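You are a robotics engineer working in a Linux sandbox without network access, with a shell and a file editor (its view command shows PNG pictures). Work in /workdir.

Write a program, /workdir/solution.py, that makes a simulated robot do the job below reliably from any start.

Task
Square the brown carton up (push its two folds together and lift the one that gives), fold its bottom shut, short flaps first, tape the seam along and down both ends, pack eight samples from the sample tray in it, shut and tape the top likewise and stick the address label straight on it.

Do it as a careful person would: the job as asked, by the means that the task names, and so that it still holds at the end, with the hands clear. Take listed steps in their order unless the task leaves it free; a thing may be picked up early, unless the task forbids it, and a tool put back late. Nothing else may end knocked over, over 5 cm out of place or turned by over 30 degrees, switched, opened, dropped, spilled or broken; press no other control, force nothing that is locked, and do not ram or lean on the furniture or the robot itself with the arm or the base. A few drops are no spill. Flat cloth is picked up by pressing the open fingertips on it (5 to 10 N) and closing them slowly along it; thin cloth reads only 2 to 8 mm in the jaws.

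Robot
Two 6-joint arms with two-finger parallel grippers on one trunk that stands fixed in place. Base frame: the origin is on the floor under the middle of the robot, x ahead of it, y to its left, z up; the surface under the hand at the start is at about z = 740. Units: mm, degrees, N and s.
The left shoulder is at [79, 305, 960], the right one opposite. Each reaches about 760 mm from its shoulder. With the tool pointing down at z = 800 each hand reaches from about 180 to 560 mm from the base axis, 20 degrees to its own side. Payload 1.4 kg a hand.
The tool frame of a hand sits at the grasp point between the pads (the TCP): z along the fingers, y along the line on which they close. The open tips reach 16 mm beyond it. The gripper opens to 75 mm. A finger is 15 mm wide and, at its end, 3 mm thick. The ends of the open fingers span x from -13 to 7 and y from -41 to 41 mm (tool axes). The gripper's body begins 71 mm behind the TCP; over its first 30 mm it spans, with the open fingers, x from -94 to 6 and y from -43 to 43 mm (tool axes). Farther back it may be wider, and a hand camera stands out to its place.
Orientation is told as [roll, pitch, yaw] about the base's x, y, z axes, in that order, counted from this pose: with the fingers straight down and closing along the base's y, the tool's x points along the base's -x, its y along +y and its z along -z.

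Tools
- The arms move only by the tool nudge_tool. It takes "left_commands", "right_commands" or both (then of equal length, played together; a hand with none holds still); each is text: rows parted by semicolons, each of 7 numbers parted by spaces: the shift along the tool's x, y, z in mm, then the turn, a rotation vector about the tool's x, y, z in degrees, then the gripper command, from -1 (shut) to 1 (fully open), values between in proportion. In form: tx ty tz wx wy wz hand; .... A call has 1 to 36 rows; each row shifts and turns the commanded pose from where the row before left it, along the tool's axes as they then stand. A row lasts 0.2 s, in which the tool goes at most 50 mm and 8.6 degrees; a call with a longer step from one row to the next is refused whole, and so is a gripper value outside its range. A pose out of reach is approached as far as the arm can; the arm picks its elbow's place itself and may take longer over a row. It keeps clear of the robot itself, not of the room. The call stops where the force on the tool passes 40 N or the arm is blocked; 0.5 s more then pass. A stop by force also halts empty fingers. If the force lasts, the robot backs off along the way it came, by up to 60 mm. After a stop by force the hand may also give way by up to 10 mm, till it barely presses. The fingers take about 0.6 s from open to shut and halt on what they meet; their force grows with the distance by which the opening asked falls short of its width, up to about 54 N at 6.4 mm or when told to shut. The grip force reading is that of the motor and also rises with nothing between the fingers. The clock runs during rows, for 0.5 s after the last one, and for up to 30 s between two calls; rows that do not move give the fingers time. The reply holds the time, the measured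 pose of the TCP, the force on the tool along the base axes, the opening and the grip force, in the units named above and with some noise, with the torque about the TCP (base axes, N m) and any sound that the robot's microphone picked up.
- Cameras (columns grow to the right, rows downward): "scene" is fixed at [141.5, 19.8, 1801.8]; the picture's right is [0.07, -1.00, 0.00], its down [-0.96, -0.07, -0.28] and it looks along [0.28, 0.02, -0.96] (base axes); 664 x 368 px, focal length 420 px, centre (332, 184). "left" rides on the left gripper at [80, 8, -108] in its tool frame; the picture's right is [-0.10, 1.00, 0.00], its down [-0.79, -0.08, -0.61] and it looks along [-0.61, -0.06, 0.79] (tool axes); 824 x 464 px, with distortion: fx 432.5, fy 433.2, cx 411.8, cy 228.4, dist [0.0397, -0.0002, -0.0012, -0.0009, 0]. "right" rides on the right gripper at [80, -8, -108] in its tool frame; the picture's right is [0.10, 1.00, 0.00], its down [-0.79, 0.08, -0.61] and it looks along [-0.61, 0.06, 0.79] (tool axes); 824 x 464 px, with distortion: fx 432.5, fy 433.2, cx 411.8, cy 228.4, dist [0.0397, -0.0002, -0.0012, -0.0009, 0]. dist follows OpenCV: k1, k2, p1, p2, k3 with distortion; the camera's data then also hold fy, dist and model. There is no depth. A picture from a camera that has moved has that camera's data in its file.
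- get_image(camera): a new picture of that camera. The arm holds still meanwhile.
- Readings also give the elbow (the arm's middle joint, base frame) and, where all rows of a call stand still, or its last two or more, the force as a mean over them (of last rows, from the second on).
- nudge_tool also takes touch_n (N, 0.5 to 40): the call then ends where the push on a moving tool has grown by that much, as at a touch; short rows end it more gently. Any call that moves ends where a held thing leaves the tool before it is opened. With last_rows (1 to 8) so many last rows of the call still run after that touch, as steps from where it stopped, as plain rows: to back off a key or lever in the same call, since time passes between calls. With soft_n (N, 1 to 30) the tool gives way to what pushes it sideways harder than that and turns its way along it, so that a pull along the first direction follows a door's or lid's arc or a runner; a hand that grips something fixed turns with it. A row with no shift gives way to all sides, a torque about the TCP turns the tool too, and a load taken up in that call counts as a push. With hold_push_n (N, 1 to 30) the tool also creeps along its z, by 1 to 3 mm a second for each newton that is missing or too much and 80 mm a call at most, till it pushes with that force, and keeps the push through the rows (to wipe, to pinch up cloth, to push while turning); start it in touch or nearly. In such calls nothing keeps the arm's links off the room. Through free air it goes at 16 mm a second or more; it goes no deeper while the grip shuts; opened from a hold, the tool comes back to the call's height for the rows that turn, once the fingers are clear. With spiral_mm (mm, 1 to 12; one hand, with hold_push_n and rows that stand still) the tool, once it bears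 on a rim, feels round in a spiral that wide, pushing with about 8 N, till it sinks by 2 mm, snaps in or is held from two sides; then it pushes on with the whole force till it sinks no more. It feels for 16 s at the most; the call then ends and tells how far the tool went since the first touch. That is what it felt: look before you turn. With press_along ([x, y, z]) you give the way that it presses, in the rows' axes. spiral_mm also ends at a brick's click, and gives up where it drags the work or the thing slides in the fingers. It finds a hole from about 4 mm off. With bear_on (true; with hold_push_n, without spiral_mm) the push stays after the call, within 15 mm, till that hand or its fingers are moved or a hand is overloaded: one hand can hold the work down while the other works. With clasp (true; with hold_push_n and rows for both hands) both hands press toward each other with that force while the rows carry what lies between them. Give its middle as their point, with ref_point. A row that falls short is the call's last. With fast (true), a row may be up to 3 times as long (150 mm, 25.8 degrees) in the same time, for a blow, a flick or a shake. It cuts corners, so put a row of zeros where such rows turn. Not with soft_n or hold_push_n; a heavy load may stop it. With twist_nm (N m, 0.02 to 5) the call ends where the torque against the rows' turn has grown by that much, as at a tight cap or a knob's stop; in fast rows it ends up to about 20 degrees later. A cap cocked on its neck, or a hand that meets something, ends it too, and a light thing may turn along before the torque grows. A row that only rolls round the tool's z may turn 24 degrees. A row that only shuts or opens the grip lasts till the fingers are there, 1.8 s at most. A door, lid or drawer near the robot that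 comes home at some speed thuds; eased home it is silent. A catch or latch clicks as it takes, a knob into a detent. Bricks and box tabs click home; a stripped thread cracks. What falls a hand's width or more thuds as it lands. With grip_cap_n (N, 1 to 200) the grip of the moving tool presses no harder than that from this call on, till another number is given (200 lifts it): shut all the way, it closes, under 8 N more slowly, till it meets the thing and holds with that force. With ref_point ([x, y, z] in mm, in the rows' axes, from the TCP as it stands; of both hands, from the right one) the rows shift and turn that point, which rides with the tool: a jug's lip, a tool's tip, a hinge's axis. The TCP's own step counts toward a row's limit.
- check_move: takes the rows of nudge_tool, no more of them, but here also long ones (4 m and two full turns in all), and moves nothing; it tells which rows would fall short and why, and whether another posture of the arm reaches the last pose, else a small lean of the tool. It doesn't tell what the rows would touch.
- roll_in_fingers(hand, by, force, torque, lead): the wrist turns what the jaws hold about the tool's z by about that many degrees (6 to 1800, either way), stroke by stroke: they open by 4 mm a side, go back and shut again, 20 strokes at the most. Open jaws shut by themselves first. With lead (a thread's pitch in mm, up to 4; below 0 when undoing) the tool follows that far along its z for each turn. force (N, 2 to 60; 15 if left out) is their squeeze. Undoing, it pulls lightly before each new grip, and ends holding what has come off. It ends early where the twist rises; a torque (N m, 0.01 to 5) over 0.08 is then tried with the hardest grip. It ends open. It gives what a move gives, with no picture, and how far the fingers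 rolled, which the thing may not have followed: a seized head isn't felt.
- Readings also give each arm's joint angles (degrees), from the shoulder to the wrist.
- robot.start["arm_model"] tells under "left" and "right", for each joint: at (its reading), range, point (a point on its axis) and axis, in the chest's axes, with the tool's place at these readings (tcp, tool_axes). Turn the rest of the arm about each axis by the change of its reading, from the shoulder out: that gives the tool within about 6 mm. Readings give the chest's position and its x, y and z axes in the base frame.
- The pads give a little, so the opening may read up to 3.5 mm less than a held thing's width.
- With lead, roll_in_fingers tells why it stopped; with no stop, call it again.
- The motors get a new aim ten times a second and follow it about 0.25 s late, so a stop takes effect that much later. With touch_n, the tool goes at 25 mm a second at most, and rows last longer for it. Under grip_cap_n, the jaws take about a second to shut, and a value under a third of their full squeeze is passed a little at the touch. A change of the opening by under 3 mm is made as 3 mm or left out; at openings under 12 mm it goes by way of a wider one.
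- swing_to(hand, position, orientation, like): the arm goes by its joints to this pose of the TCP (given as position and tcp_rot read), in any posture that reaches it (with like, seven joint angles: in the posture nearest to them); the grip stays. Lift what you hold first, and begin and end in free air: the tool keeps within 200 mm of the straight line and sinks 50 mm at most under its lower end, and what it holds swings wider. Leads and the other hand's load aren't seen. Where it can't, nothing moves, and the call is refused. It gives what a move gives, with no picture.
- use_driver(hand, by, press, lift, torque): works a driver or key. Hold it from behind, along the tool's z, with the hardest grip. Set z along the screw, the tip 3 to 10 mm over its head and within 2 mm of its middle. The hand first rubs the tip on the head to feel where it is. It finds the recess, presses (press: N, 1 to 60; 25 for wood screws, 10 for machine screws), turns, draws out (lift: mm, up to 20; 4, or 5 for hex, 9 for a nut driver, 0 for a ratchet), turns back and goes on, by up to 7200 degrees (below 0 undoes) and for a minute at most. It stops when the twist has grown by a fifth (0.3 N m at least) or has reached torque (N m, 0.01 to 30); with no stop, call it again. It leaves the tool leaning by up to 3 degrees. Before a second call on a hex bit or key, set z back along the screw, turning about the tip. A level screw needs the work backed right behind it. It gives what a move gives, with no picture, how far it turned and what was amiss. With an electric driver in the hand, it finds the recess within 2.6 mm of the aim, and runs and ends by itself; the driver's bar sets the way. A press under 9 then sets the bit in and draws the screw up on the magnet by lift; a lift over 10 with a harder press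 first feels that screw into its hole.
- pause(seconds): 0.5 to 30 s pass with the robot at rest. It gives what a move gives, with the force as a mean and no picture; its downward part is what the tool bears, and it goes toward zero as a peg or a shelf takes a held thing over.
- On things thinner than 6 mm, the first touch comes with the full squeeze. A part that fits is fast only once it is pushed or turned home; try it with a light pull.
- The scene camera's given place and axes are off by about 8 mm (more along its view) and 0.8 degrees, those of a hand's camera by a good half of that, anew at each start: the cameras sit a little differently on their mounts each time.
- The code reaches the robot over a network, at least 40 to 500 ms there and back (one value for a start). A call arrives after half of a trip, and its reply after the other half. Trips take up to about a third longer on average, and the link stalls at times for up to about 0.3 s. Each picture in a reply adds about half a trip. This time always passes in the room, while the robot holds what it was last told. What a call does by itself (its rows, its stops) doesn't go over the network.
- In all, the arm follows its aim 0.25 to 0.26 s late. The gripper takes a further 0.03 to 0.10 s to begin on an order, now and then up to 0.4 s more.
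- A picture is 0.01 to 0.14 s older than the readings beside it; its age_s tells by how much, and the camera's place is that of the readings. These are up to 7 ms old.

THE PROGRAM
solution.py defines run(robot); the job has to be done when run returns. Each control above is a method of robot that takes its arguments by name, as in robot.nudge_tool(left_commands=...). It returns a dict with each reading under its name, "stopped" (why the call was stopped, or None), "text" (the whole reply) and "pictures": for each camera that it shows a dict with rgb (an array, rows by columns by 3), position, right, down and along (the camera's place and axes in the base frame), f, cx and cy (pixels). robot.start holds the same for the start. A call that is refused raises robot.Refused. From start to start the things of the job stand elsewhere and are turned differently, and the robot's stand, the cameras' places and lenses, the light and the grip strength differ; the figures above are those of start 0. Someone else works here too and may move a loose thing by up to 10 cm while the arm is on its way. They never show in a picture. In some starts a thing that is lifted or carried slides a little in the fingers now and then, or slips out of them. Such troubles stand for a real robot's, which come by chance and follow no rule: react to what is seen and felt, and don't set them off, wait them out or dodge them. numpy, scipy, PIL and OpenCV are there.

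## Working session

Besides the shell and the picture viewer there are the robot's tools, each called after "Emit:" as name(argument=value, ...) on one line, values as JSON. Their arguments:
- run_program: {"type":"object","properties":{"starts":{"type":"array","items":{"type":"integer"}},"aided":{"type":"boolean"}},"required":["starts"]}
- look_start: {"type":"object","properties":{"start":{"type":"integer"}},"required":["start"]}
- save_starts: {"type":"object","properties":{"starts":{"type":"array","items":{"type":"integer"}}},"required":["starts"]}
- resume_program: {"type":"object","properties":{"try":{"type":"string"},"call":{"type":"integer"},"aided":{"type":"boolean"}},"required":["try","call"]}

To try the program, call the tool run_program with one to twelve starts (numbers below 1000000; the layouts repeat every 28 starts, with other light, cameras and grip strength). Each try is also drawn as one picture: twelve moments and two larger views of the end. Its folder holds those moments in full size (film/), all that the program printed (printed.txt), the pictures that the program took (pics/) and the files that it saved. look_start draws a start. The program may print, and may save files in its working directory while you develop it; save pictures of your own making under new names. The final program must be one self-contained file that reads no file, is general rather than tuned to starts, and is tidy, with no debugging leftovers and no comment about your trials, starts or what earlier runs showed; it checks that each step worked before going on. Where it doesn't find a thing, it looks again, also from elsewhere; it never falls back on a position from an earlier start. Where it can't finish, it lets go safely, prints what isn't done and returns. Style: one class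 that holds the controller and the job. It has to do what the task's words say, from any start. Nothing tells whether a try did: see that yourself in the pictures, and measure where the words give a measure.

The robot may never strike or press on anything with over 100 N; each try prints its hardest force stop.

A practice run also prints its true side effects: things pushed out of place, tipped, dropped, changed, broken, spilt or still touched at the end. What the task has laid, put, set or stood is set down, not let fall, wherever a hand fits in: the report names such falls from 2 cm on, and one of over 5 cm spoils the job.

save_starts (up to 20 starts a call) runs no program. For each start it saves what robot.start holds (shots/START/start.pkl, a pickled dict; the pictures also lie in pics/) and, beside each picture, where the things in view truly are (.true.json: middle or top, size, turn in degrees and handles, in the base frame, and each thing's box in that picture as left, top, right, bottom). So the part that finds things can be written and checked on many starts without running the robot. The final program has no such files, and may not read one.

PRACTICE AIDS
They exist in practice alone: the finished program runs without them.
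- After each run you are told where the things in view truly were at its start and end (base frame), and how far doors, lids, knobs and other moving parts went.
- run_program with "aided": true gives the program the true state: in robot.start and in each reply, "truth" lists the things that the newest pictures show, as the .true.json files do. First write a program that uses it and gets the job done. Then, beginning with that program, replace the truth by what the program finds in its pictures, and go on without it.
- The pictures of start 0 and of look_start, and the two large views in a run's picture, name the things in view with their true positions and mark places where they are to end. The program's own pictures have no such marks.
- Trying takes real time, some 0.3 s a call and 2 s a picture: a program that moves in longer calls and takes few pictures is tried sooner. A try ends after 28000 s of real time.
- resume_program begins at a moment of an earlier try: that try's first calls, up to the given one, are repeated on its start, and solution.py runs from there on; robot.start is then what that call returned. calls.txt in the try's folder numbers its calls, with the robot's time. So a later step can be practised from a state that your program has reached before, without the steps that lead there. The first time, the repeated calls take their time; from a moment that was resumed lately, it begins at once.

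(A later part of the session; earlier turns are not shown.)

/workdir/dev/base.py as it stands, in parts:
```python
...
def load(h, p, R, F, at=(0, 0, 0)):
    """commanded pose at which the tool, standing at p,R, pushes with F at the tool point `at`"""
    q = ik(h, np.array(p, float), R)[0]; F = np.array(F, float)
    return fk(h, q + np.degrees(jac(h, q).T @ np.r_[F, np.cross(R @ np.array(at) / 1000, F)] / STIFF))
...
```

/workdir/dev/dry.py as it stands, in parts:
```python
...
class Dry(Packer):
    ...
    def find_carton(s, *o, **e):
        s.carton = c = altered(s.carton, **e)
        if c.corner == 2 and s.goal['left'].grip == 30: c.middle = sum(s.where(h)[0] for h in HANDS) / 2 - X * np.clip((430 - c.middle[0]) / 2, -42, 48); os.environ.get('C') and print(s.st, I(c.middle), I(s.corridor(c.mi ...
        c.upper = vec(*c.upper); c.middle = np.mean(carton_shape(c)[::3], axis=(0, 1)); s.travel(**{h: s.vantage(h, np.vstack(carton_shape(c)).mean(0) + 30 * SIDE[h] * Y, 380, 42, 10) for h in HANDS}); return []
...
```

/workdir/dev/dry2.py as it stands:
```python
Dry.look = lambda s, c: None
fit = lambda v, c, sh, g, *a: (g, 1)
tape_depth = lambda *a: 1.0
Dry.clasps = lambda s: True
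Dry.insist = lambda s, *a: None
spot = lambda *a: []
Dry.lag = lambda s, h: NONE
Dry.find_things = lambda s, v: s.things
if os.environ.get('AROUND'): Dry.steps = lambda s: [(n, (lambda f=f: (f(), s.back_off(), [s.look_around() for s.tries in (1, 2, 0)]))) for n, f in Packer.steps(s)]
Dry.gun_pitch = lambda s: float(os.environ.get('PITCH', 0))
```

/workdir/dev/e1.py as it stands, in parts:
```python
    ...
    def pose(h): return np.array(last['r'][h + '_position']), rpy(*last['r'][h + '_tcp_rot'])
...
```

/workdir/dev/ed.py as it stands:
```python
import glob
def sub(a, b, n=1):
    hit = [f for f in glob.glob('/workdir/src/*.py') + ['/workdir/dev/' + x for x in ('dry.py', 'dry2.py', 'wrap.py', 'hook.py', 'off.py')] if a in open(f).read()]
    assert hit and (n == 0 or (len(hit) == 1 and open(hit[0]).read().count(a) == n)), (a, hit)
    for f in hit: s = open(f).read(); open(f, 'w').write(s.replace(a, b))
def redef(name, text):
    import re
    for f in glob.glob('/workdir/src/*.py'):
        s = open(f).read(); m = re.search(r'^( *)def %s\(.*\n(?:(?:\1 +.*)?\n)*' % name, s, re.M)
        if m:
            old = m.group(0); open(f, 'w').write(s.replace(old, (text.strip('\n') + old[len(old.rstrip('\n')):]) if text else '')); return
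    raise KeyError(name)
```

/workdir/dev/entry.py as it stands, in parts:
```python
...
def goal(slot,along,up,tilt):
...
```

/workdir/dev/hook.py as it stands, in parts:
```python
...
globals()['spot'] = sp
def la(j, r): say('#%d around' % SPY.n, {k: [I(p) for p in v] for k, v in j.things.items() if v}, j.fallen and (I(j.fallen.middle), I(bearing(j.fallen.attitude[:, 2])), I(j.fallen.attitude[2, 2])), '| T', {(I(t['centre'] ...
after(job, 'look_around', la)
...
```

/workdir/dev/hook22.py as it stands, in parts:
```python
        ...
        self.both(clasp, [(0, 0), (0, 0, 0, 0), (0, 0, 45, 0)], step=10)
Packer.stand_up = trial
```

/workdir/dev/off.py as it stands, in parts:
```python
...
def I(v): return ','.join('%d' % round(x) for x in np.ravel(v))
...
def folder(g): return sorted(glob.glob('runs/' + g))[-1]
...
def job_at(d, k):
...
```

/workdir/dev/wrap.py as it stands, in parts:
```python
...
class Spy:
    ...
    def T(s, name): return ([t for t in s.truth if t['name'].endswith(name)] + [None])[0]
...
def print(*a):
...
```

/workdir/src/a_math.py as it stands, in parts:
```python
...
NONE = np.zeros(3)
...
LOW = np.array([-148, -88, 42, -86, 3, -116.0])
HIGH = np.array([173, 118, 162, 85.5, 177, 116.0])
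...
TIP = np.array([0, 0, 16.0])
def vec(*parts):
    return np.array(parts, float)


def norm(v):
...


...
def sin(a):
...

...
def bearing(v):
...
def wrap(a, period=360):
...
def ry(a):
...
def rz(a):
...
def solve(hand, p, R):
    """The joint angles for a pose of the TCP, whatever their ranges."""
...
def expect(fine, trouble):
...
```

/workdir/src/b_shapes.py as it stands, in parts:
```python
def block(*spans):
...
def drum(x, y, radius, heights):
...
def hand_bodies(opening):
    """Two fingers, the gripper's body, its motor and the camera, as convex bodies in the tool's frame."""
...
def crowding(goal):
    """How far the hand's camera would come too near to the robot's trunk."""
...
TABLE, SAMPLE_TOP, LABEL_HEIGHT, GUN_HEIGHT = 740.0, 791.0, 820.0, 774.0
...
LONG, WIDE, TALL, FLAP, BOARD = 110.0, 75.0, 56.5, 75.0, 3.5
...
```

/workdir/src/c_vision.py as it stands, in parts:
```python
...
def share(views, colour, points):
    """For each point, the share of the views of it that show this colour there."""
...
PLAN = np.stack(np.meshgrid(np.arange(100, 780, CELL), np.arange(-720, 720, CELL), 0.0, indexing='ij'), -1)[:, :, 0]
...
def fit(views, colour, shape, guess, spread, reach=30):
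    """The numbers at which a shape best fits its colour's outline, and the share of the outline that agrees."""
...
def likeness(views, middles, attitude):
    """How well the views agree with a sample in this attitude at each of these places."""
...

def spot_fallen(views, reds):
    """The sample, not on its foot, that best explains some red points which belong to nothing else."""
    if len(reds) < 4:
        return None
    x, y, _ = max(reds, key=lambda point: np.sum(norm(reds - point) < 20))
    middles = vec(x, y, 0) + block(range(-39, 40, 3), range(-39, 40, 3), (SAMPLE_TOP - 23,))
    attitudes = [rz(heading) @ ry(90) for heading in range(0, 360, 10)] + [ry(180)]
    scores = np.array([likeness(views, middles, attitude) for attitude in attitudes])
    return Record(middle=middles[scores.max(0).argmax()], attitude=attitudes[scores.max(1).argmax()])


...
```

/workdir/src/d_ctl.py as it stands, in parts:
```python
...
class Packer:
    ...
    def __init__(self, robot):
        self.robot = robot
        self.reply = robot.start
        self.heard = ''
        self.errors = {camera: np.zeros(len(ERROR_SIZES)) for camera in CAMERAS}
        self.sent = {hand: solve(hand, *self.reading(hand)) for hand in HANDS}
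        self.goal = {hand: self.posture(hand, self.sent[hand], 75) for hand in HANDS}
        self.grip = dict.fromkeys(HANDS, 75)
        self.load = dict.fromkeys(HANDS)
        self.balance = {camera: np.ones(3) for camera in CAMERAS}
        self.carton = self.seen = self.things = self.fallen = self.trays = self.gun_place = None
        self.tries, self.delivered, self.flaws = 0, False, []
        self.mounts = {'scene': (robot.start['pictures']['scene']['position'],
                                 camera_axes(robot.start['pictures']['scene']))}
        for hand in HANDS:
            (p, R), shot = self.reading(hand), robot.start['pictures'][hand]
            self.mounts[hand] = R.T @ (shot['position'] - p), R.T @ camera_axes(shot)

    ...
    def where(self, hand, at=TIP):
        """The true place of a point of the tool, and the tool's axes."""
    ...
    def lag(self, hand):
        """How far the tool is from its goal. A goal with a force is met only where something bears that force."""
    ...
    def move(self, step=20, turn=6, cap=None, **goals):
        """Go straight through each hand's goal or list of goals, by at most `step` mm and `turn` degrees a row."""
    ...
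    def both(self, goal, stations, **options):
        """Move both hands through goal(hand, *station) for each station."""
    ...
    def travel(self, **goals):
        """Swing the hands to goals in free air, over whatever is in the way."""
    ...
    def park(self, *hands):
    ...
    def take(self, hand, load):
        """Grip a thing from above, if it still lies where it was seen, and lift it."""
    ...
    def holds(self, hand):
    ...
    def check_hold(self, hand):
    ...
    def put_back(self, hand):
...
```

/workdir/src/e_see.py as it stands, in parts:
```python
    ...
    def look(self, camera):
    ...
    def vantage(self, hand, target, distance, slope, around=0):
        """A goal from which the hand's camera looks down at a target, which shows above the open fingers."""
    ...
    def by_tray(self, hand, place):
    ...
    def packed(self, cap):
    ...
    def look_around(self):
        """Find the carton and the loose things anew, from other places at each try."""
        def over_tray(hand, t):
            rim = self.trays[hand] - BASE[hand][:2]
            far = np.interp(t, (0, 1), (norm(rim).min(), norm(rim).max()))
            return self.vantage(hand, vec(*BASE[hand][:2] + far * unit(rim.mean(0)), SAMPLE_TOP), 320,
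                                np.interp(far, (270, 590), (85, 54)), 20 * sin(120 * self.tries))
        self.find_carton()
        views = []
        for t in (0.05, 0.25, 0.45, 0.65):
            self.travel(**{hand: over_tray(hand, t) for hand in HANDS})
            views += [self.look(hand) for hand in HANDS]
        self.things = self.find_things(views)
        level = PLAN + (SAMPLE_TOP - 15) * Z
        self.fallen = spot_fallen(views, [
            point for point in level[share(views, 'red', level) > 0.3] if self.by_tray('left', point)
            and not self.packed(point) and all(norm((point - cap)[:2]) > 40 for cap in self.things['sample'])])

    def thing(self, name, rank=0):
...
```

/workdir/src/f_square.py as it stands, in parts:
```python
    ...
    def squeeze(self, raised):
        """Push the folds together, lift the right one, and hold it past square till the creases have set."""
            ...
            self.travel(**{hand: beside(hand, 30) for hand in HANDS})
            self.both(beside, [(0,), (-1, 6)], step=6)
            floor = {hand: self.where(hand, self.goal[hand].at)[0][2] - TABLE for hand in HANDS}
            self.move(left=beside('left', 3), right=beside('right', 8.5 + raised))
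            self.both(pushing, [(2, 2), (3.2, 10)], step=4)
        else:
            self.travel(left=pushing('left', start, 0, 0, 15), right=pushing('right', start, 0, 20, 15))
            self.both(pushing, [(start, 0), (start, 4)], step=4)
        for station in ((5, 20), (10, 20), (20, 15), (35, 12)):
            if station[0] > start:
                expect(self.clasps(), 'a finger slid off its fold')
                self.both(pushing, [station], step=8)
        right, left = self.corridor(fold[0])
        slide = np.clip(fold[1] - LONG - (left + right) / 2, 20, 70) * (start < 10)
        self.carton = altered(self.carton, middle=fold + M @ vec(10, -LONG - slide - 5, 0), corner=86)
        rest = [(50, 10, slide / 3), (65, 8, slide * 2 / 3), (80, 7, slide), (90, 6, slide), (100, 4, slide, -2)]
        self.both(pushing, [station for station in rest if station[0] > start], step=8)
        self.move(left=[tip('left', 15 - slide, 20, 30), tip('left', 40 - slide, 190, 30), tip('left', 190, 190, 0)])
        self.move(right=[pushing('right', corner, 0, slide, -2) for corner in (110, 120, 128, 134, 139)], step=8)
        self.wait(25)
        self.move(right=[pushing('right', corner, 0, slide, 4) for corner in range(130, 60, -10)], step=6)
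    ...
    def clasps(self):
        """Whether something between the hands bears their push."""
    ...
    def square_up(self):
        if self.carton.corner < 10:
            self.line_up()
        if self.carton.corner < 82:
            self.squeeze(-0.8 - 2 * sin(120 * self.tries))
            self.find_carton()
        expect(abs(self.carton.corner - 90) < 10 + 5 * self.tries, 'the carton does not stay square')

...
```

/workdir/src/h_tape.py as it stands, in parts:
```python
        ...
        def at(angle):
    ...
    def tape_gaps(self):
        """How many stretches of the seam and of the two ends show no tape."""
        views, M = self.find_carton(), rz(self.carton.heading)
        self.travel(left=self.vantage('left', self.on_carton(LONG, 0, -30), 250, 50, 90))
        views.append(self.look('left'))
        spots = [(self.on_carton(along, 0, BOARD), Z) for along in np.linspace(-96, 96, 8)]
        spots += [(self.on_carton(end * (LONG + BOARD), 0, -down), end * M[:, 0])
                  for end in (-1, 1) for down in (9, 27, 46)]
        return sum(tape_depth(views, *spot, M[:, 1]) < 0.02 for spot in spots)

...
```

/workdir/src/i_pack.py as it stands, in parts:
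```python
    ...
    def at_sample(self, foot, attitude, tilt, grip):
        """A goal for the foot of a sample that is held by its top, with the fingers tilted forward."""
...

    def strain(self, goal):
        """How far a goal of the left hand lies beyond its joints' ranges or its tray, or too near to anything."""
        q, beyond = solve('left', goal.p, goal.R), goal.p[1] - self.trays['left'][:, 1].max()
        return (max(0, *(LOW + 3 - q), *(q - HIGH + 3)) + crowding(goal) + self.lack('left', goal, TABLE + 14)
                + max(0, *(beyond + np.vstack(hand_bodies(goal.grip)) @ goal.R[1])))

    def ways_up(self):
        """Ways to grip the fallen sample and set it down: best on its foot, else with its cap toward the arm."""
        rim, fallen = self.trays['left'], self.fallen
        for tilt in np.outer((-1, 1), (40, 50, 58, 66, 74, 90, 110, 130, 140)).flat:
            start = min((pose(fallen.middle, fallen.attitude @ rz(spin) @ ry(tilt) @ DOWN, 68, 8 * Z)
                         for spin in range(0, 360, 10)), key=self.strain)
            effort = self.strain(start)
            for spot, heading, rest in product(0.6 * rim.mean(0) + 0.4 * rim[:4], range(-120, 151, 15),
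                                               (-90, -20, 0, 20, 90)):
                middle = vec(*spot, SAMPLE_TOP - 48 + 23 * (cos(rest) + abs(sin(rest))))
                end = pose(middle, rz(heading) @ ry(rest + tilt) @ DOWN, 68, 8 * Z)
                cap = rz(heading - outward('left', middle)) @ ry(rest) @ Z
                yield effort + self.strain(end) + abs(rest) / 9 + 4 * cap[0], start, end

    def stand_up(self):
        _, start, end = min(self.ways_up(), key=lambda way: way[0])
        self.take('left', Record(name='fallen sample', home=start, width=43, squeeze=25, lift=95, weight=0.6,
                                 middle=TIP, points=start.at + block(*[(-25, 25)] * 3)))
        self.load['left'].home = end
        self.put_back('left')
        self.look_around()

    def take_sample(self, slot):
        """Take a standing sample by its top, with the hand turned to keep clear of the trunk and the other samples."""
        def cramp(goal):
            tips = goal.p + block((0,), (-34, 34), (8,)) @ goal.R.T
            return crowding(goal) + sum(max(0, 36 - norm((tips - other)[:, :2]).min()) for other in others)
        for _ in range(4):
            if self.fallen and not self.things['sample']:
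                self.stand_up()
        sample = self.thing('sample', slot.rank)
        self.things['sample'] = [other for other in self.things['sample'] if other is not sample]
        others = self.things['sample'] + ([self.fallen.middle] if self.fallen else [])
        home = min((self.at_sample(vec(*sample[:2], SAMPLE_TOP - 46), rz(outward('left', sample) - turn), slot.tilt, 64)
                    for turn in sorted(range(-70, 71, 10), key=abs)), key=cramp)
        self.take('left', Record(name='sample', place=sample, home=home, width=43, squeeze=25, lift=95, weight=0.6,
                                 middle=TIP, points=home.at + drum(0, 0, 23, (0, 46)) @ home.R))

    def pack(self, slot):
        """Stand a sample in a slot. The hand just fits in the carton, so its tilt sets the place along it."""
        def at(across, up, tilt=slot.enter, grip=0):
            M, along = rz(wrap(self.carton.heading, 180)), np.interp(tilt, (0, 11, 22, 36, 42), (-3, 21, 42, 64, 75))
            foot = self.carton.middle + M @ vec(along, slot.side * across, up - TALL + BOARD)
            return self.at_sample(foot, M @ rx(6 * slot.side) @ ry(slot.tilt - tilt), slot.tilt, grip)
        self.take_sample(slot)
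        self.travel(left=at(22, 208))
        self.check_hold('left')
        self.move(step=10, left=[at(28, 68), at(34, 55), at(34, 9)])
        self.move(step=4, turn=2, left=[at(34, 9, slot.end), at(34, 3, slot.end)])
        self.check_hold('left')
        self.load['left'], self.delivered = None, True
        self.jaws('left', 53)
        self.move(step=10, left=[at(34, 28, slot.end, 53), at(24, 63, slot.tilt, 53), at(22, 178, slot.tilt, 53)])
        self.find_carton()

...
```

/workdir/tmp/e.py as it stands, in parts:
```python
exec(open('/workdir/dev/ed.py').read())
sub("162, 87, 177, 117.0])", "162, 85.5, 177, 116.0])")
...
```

```bash
cd /workdir && cp dev/hook0.py dev/hook.py && python3 - <<'E'
exec(open('dev/ed.py').read())
sub("""        for station in ((5, 20), (10, 20), (20, 15), (35, 12)):
            if station[0] > start:
                expect(self.clasps(), 'a finger slid off its fold')
                self.both(pushing, [station], step=8)
""","""        for station in ((5, 19), (8, 25), (20, 15), (35, 12)):
            if station[0] > start:
                expect(self.clasps(), 'a finger slid off its fold')
                self.both(pushing, [station], step=8)
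        if start < 10 and (self.lag('left') - self.lag('right'))[1] > 6:
            self.both(pushing, [(20, 12), (5, 12), (2, 1)], step=6)
            raise RuntimeError('neither fold gives')
""")
sub("self.squeeze(-0.8 - 2 * sin(120 * self.tries))","self.squeeze(2 * sin(120 * self.tries) - 0.3)")
redef('spot_fallen','''
def spot_stray(views, red, tray):
    """The place and attitude of the sample, on the tray or off it, that best explains a patch of red."""
    middles = red * (1, 1, 0) + block(range(-39, 40, 3), range(-39, 40, 3), (TABLE + 23,))
    middles[:, 2] += [5 * (cv2.pointPolygonTest(np.float32(tray[:4]), point[:2], False) > 0) for point in middles]
    attitudes = [rz(heading) @ ry(90) for heading in range(0, 360, 10)] + [ry(0), ry(180)]
    scores = np.array([likeness(views, middles, attitude) for attitude in attitudes])
    return Record(middle=middles[scores.max(0).argmax()], attitude=attitudes[scores.max(1).argmax()])
''')
sub("""        self.find_carton()
        views = []
        for t in (0.05, 0.25, 0.45, 0.65):""","""        wide, views = self.find_carton(), []
        for t in (0.05, 0.25, 0.45, 0.65):""")
sub("""        level = PLAN + (SAMPLE_TOP - 15) * Z
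        self.fallen = spot_fallen(views, [
            point for point in level[share(views, 'red', level) > 0.3] if self.by_tray('left', point)
            and not self.packed(point) and all(norm((point - cap)[:2]) > 40 for cap in self.things['sample'])])
""","""        self.stray = next(filter(None, map(self.find_stray, [views, [self.look('scene')], *zip(wide)])), None)

    def find_stray(self, views):
        \"\"\"A sample that has fallen over or away from the tray: it shows as red that belongs to nothing else.\"\"\"
        level = PLAN + (SAMPLE_TOP - 15) * Z
        reds = [point for point in level[share(views, 'red', level) > 0.3]
                if point[1] > self.trays['right'][:, 1].max() and not self.packed(point)
                and all(norm((point - cap)[:2]) > 40 for cap in self.things['sample'])]
        crowds = [np.sum(norm(reds - point) < 20) for point in reds]
        return spot_stray(views, reds[np.argmax(crowds)], self.trays['left']) if max(crowds, default=0) > 3 else None
""")
sub("self.carton = self.seen = self.things = self.fallen = self.trays","self.carton = self.seen = self.things = self.stray = self.trays")
redef('strain','''
    def strain(self, goal):
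        """How far a goal of the left hand lies beyond its joints' ranges or its tray, or too near to anything."""
        q = solve('left', goal.p, goal.R)
        points = goal.p + np.vstack([*hand_bodies(goal.grip), block((-94, -44, 6, 50), (-43, 43), (-101,))]) @ goal.R.T
        beside = abs((points - self.carton.middle) @ rz(self.carton.heading)) - (LONG, WIDE, TALL + FLAP)
        faults = (max(*(LOW + 3 - q), *(q - HIGH + 3)), crowding(goal), TABLE + 14 - points[:, 2].min(),
                  14 - beside.max(1).min(), points[:, 1].max() - self.trays['left'][:, 1].max())
        return np.maximum(faults, 0).sum()
''')
sub('''"""Ways to grip the fallen sample and set it down: best on its foot, else with its cap toward the arm."""
        rim, fallen = self.trays['left'], self.fallen
        for tilt in np.outer((-1, 1), (40, 50, 58, 66, 74, 90, 110, 130, 140)).flat:
            start = min((pose(fallen.middle, fallen.attitude @''','''"""Ways to set the stray sample on the tray: best on its foot, else with its cap toward the arm."""
        rim, stray = self.trays['left'], self.stray
        for tilt in np.outer((-1, 1), (10, 25, 40, 50, 58, 66, 74, 90, 110, 130, 140)).flat:
            start = min((pose(stray.middle, stray.attitude @''')
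redef('stand_up','''
    def stand_up(self):
        """Look at the stray sample from near, and bring it back to the tray."""
        views = []
        self.park('right')
        for around in (-30, 5, 40):
            self.travel(left=self.vantage('left', self.stray.middle, 350, 62, around))
            views.append(self.look('left'))
        self.stray = self.find_stray(views)
        expect(self.stray, 'the stray sample does not show from near')
        _, start, end = min(self.ways_up(), key=lambda way: way[0])
        self.take('left', Record(name='stray sample', home=start, width=43, squeeze=25, lift=95, weight=0.6,
                                 middle=TIP, points=start.at + block(*[(-25, 25)] * 3)))
        self.load['left'].home = end
        self.put_back('left')
        self.look_around()
''')
sub("if self.fallen and not self.things['sample']:","if self.stray and not self.things['sample']:")
sub("([self.fallen.middle] if self.fallen else [])","([self.stray.middle] if self.stray else [])")
sub("j.fallen and (I(j.fallen.middle), I(bearing(j.fallen.attitude[:, 2])), I(j.fallen.attitude[2, 2]))","j.stray and (I(j.stray.middle), I(bearing(j.stray.attitude[:, 2])), I(j.stray.attitude[2, 2]))")
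sub("t['centre'][1] > 140})","t['centre'][2] < 769})")
sub("""    def pack(self, slot):""","""    def sits_well(self, tilt):
        \"\"\"Whether the sample sits in the fingers as it should.\"\"\"
        def cap(along, across, up, pitch):
            return [foot + (vec(along, across, up) + drum(0, 0, 22.6, (36.5, 46)) @ ry(pitch).T) @ meant.R @ R.T]
        meant, view = self.at_sample(NONE, np.eye(3), tilt, 0), self.look('left')
        foot, R = self.where('left', meant.at)
        view.free[:] = True
        off, agreed = fit([view], 'red', cap, np.zeros(4), vec(20, 4, 15, 15))
        return agreed > 0.45 and np.all(abs(off) < (7, 5, 8, 9))

    def pack(self, slot):""")
sub("(-3, 21, 42, 64, 75))","(1, 18, 42, 64, 75))")
sub("""        self.check_hold('left')
        self.move(step=10, left=[at(28, 68), at(34, 55), at(34, 9)])
        self.move(step=4, turn=2, left=[at(34, 9, slot.end), at(34, 3, slot.end)])
        self.check_hold('left')
""","""        self.check_hold('left')
        expect(self.tries > 1 or self.sits_well(slot.tilt), 'the sample has slid in the fingers')
        try:
            self.move(step=10, left=[at(28, 68), at(34, 55), at(34, 9)])
            self.move(step=4, turn=2, left=[at(34, 9, slot.end), at(34, 3, slot.end)])
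        finally:
            self.delivered = not self.holds('left')
""")
E
grep -n "fallen" src/*.py dev/dry.py dev/hook.py; cat > dev/stray.py <<'E'
exec(open('/workdir/dev/off.py').read())
from multiprocessing import Pool
j=job_at(folder('094_start244170'),18); c=j.carton; M=rz(wrap(c.heading,180))
def one(a):
    x,y,att=a; j.stray=Record(middle=(c.middle+M@vec(x,y,0))*(1,1,0)+763*Z,attitude=M@att)
    w,s,e=min(j.ways_up(),key=lambda w:w[0]); A=e.R@s.R.T@j.stray.attitude
    return '%3.0f%s'%(j.strain(s)+j.strain(e),'u' if A[2,2]>.8 else ' ')
atts=[np.eye(3)]+[rz(h)@ry(90) for h in (0,90,180,270)]
spots=[(x,78.5+23+g) for g in (0,15,35,70) for x in (-100,0,100)]+[(113.5+23+g,0) for g in (0,35,70)]+[(-113.5-23-g,0) for g in (0,35)]+[(0,-78.5-23-g) for g in (0,35)]
t=time.time()
with Pool() as p: R=p.map(one,[(x,y,a) for x,y in spots for a in atts])
for k,(x,y) in enumerate(spots): print('%5d %5d'%(x,y),I((c.middle+M@vec(x,y,0))[:2]).ljust(9),*R[5*k:5*k+5])
print(time.time()-t)
E
python3 dev/stray.py
```

```text
src/e_see.py:106:        """A sample that has fallen over or away from the tray: it shows as red that belongs to nothing else."""
 -100   101 388,121     1u  39u   1u  33u   1 
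    0   101 454,46     10u  38   18u  39u  18 
  100   101 519,-30    19u  36   32u  36u  32 
 -100   116 400,131     1u  18    1u  18u   1 
    0   116 465,56      1u  23   15u  24u  15 
  100   116 531,-20     5u  24   30u  24u  32 
 -100   136 415,144     1u   7u   1u   7u   1 
    0   136 480,69      1u   7    8u   7u  19 
  100   136 546,-7      1u   7   25u   7u  29 
 -100   171 441,167     0u   1u   1u   1u   1 
    0   171 507,92      0u   1    3    1u   5 
  100   171 572,16      1u   1   13    1u  22 
  136     0 466,-124   32u  32u  71u  32   71u
  171     0 489,-150   32u  32u  38u  32   38u
  206     0 512,-177   31u  32u  32u  32   32u
 -136     0 288,83     13u  32   39u  32u  38u
 -171     0 265,109     1u  30    7u  26u   8u
    0  -101 300,-87     5u  36    9   36    9u
    0  -136 274,-110    1u   7   12    7    3u
61.829862117767334
```

```bash
cd /workdir; ls; ls src dev bak; wc -l src/*
```

```text
bak
dev
pics
runs
shots
solution.py
src
start0
tmp
bak:
src083
src085
src087
src089
src091
src092
src_080
src_082

dev:
arms.py
b.sh
base.py
cal1.py
cal2.py
cal3.py
calls.py
check.py
cnt.py
ctl.py
dry.py
dry2.py
e1.py
e10.py
e11.py
e12.py
e13.py
e14.py
e15.py
e16.py
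e17.py
e18.py
e19.py
e2.py
e20.py
e21.py
e22.py
e3.py
e4.py
e5.py
e6.py
e7.py
e8.py
e9.py
ed.py
entry.py
g.py
gd.py
gun.py
h.py
held.py
hook.py
hook0.py
hook22.py
hook_label.py
hook_pack.py
jars.py
lab.py
lay.py
layouts.pkl
mk.py
mont.py
mounts.pkl
off.py
orig.py
pic.py
pitch.py
q.py
show.sh
smoke.py
split.py
sq.py
stray.py
tips.py
troll.py
up.py
v.py
walls.py
wrap.py

src:
a_math.py
b_shapes.py
c_vision.py
d_ctl.py
e_see.py
f_square.py
g_shut.py
h_tape.py
i_pack.py
y_run.py
  167 src/a_math.py
   98 src/b_shapes.py
  228 src/c_vision.py
  214 src/d_ctl.py
  177 src/e_see.py
  131 src/f_square.py
   85 src/g_shut.py
  115 src/h_tape.py
  143 src/i_pack.py
   59 src/y_run.py
 1417 total
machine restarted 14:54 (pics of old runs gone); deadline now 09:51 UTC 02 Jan
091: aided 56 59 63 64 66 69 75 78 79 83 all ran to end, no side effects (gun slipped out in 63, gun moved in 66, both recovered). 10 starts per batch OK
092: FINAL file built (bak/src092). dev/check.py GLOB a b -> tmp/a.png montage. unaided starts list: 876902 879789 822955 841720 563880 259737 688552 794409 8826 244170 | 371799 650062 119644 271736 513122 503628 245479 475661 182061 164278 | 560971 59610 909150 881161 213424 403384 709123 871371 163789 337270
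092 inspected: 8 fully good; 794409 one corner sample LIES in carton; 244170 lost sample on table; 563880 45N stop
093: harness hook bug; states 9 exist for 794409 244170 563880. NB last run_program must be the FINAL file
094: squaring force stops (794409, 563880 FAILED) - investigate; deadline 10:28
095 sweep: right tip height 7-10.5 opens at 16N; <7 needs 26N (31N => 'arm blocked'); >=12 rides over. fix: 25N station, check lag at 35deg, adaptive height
```

```bash
cd /workdir; cat src/i_pack* src/y_run*
```

```text
    # Packing

    def face_left_arm(self, side, turn):
        """Set the carton's length in line with the left arm, or turned from that, by the flap on this side."""
        middle = self.spot_near(375, -15)
        self.bring(altered(MID_FLAP, side=side), middle, outward('left', middle) + turn, 15)

    def at_sample(self, foot, attitude, tilt, grip):
        """A goal for the foot of a sample that is held by its top, with the fingers tilted forward."""
        R = ry(-tilt) @ DOWN
        return pose(foot, attitude @ R, grip, TIP + vec(-3, 0, -30) @ R)

    def strain(self, goal):
        """How far a goal of the left hand lies beyond its joints' ranges or its tray, or too near to anything."""
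        q = solve('left', goal.p, goal.R)
        points = goal.p + np.vstack([*hand_bodies(goal.grip), block((-94, -44, 6, 50), (-43, 43), (-101,))]) @ goal.R.T
        beside = abs((points - self.carton.middle) @ rz(self.carton.heading)) - (LONG, WIDE, TALL + FLAP)
        faults = (max(*(LOW + 3 - q), *(q - HIGH + 3)), crowding(goal), TABLE + 14 - points[:, 2].min(),
                  14 - beside.max(1).min(), points[:, 1].max() - self.trays['left'][:, 1].max())
        return np.maximum(faults, 0).sum()

    def ways_up(self):
        """Ways to set the stray sample on the tray: best on its foot, else with its cap toward the arm."""
        rim, stray = self.trays['left'], self.stray
        for tilt in np.outer((-1, 1), (10, 25, 40, 50, 58, 66, 74, 90, 110, 130, 140)).flat:
            start = min((pose(stray.middle, stray.attitude @ rz(spin) @ ry(tilt) @ DOWN, 68, 8 * Z)
                         for spin in range(0, 360, 10)), key=self.strain)
            effort = self.strain(start)
            for spot, heading, rest in product(0.6 * rim.mean(0) + 0.4 * rim[:4], range(-120, 151, 15),
                                               (-90, -20, 0, 20, 90)):
                middle = vec(*spot, SAMPLE_TOP - 48 + 23 * (cos(rest) + abs(sin(rest))))
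                end = pose(middle, rz(heading) @ ry(rest + tilt) @ DOWN, 68, 8 * Z)
                cap = rz(heading - outward('left', middle)) @ ry(rest) @ Z
                yield effort + self.strain(end) + abs(rest) / 9 + 4 * cap[0], start, end

    def stand_up(self):
        """Look at the stray sample from near, and bring it back to the tray."""
        views = []
        self.park('right')
        for around in (-30, 5, 40):
            self.travel(left=self.vantage('left', self.stray.middle, 350, 62, around))
            views.append(self.look('left'))
        self.stray = self.find_stray(views)
        expect(self.stray, 'the stray sample does not show from near')
        _, start, end = min(self.ways_up(), key=lambda way: way[0])
        self.take('left', Record(name='stray sample', home=start, width=43, squeeze=25, lift=95, weight=0.6,
                                 middle=TIP, points=start.at + block(*[(-25, 25)] * 3)))
        self.load['left'].home = end
        self.put_back('left')
        self.look_around()

    def take_sample(self, slot):
        """Take a standing sample by its top, with the hand turned to keep clear of the trunk and the other samples."""
        def cramp(goal):
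            tips = goal.p + block((0,), (-34, 34), (8,)) @ goal.R.T
            return crowding(goal) + sum(max(0, 36 - norm((tips - other)[:, :2]).min()) for other in others)
        for _ in range(4):
            if self.stray and not self.things['sample']:
                self.stand_up()
        sample = self.thing('sample', slot.rank)
        self.things['sample'] = [other for other in self.things['sample'] if other is not sample]
        others = self.things['sample'] + ([self.stray.middle] if self.stray else [])
        home = min((self.at_sample(vec(*sample[:2], SAMPLE_TOP - 46), rz(outward('left', sample) - turn), slot.tilt, 64)
                    for turn in sorted(range(-70, 71, 10), key=abs)), key=cramp)
        self.take('left', Record(name='sample', place=sample, home=home, width=43, squeeze=25, lift=95, weight=0.6,
                                 middle=TIP, points=home.at + drum(0, 0, 23, (0, 46)) @ home.R))

    def sits_well(self, tilt):
        """Whether the sample sits in the fingers as it should."""
        def cap(along, across, up, pitch):
            return [foot + (vec(along, across, up) + drum(0, 0, 22.6, (36.5, 46)) @ ry(pitch).T) @ meant.R @ R.T]
        meant, view = self.at_sample(NONE, np.eye(3), tilt, 0), self.look('left')
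        foot, R = self.where('left', meant.at)
        view.free[:] = True
        off, agreed = fit([view], 'red', cap, np.zeros(4), vec(20, 4, 15, 15))
        return agreed > 0.45 and np.all(abs(off) < (7, 5, 8, 9))

    def pack(self, slot):
        """Stand a sample in a slot. The hand just fits in the carton, so its tilt sets the place along it."""
        def at(across, up, tilt=slot.enter, grip=0):
            M, along = rz(wrap(self.carton.heading, 180)), np.interp(tilt, (0, 11, 22, 36, 42), (1, 18, 42, 64, 75))
            foot = self.carton.middle + M @ vec(along, slot.side * across, up - TALL + BOARD)
            return self.at_sample(foot, M @ rx(6 * slot.side) @ ry(slot.tilt - tilt), slot.tilt, grip)
        self.take_sample(slot)
        self.travel(left=at(22, 208))
        self.check_hold('left')
        expect(self.tries > 1 or self.sits_well(slot.tilt), 'the sample has slid in the fingers')
        try:
            self.move(step=10, left=[at(28, 68), at(34, 55), at(34, 9)])
            self.move(step=4, turn=2, left=[at(34, 9, slot.end), at(34, 3, slot.end)])
        finally:
            self.delivered = not self.holds('left')
        self.load['left'], self.delivered = None, True
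        self.jaws('left', 53)
        self.move(step=10, left=[at(34, 28, slot.end, 53), at(24, 63, slot.tilt, 53), at(22, 178, slot.tilt, 53)])
        self.find_carton()

    def count_samples(self):
        above, views = self.vantage('left', self.carton.middle, 305, 88, -100), []
        for aside in (-10, 35):
            self.travel(right=self.posture('right', HOME), left=shifted(above, aside * above.R[:, 1]))
            views.append(self.look('left'))
        caps = [cap for cap in spot(views, 'sample', 12, 0.3) if self.packed(cap)]
        self.insist(len(caps) >= 8, 'fewer than eight samples stand in the carton')

    # Labelling

    def at_label(self, point, heading, tilt, grip=0):
        return pose(point, rz(heading) @ ry(tilt) @ rz(30) @ np.column_stack([Y, Z, X]), grip)

    def take_label(self):
        label = self.thing('label')
        goal = self.at_label(vec(*label[:2], LABEL_HEIGHT) - 43 * rz(label[2]) @ X, label[2], 30, 30)
        self.travel(right=shifted(goal, vec(0, 40, 50)))
        self.move(step=8, right=[shifted(goal, vec(-22, 0, 40)), shifted(goal, -22 * X), goal])
        self.jaws('right', 0, 15)
        self.move(step=5, right=shifted(goal, 100 * Z, grip=0))
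        self.load['right'] = Record(name='label', home=None, width=0, weight=0, middle=TIP,
                                    points=TIP + block((0, 100), (-40, 40), (-65,)) @ goal.R)

    def lay_label(self):
        """Lay the label on the right flap, its drooping far end first, and hold that down while the fingers leave."""
        def at(along, up, grip=0):
            return self.at_label(self.on_carton(along, -34, BOARD + up), self.carton.heading, 27, grip)
        if not self.load['right']:
            self.take_label()
        self.travel(right=at(-26, 95))
        self.move(step=5, right=[at(-26, 52), at(-33, 35), at(-40, 20), at(-43, 8)])
        self.press(40, -25, 12)
        self.load['right'], self.delivered = None, True
        self.move(step=4, right=[at(-43, 11, 11)] * 3 + [at(-103, 17, 11)])
        self.move(right=shifted(at(-110, 50, 11), -120 * Y))
        self.lift_off('left')

    def press_label(self):
        for along in (0, -42):
            self.press(along, -34, 8)
            self.lift_off('left')
        x, y, z = self.on_carton(0, -34, 1)
        label, agreed = fit(self.view_carton(), 'white', partial(label_shape, z=z), vec(x, y, self.carton.heading),
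                            vec(15, 15, 8), 40)
        expect(agreed > 0.4 and abs(label[2] - self.carton.heading) < 5, 'the label is not straight on the carton')

    # The job

    def steps(self):
        long_flaps = [self.fold_right_flap, self.fold_left_flap]
        one_end = [partial(self.pack, slot) for slot in END_SLOTS]
        parts = {
            'finding the things': [self.survey],
            'squaring the carton': [self.square_up],
            'folding its bottom': [partial(self.tip_over, ONTO_TOP, on='flaps', heading=90),
                                   partial(self.fold_short_flaps, 150), *long_flaps],
            'taping its bottom': [partial(self.tape, 385)],
            'turning it over': [partial(self.tip_over, ONTO_END, on='end', heading=0),
                                partial(self.tip_over, ONTO_BOTTOM, on='flaps', heading=0, corner=90,
                                        upper=np.zeros(4), lower=np.full(4, 90.0))],
            'packing the samples': [partial(self.face_left_arm, -1, 0), *one_end,
                                    partial(self.face_left_arm, -1, 90), partial(self.face_left_arm, 1, 180), *one_end,
                                    *[partial(self.pack, slot) for slot in MID_SLOTS], self.count_samples],
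            'folding its top': [lambda: self.bring(altered(MID_FLAP, side=1), self.spot_near(410, 0), 90, 12),
                                partial(self.fold_short_flaps, 145), *long_flaps],
            'taping its top': [partial(self.tape, 415)],
            'sticking the label on': [self.lay_label, self.press_label]}
        return [(name, step) for name, steps in parts.items() for step in steps]

    def attempt(self, step):
        """Do a step. After a mishap, free the hands, look, and begin anew, unless the step's load is delivered."""
        self.delivered = False
        for self.tries in range(4):
            try:
                if self.tries:
                    self.back_off()
                if self.tries and self.carton:
                    self.look_around()
                return self.delivered or step()
            except (RuntimeError, self.robot.Refused) as trouble:
                print(f'Mishap: {trouble}')
        raise RuntimeError('a step failed time and again')

    def insist(self, fine, flaw):
        """Begin the step anew for a flaw; tell of one that stays, and go on."""
        expect(fine or self.tries > 1, flaw)
        if not fine:
            self.flaws.append(flaw)

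    def work(self):
        steps = self.steps()
        try:
            while steps:
                self.attempt(steps[0][1])
                steps.pop(0)
            print('The carton is packed, taped and labelled', *self.flaws, sep=', but ')
        except Exception as trouble:
            print(f'Stopped, as {trouble}. Not done:', ', '.join(dict(steps)))
        with suppress(Exception):
            self.back_off()


def run(robot):
    Packer(robot).work()
```

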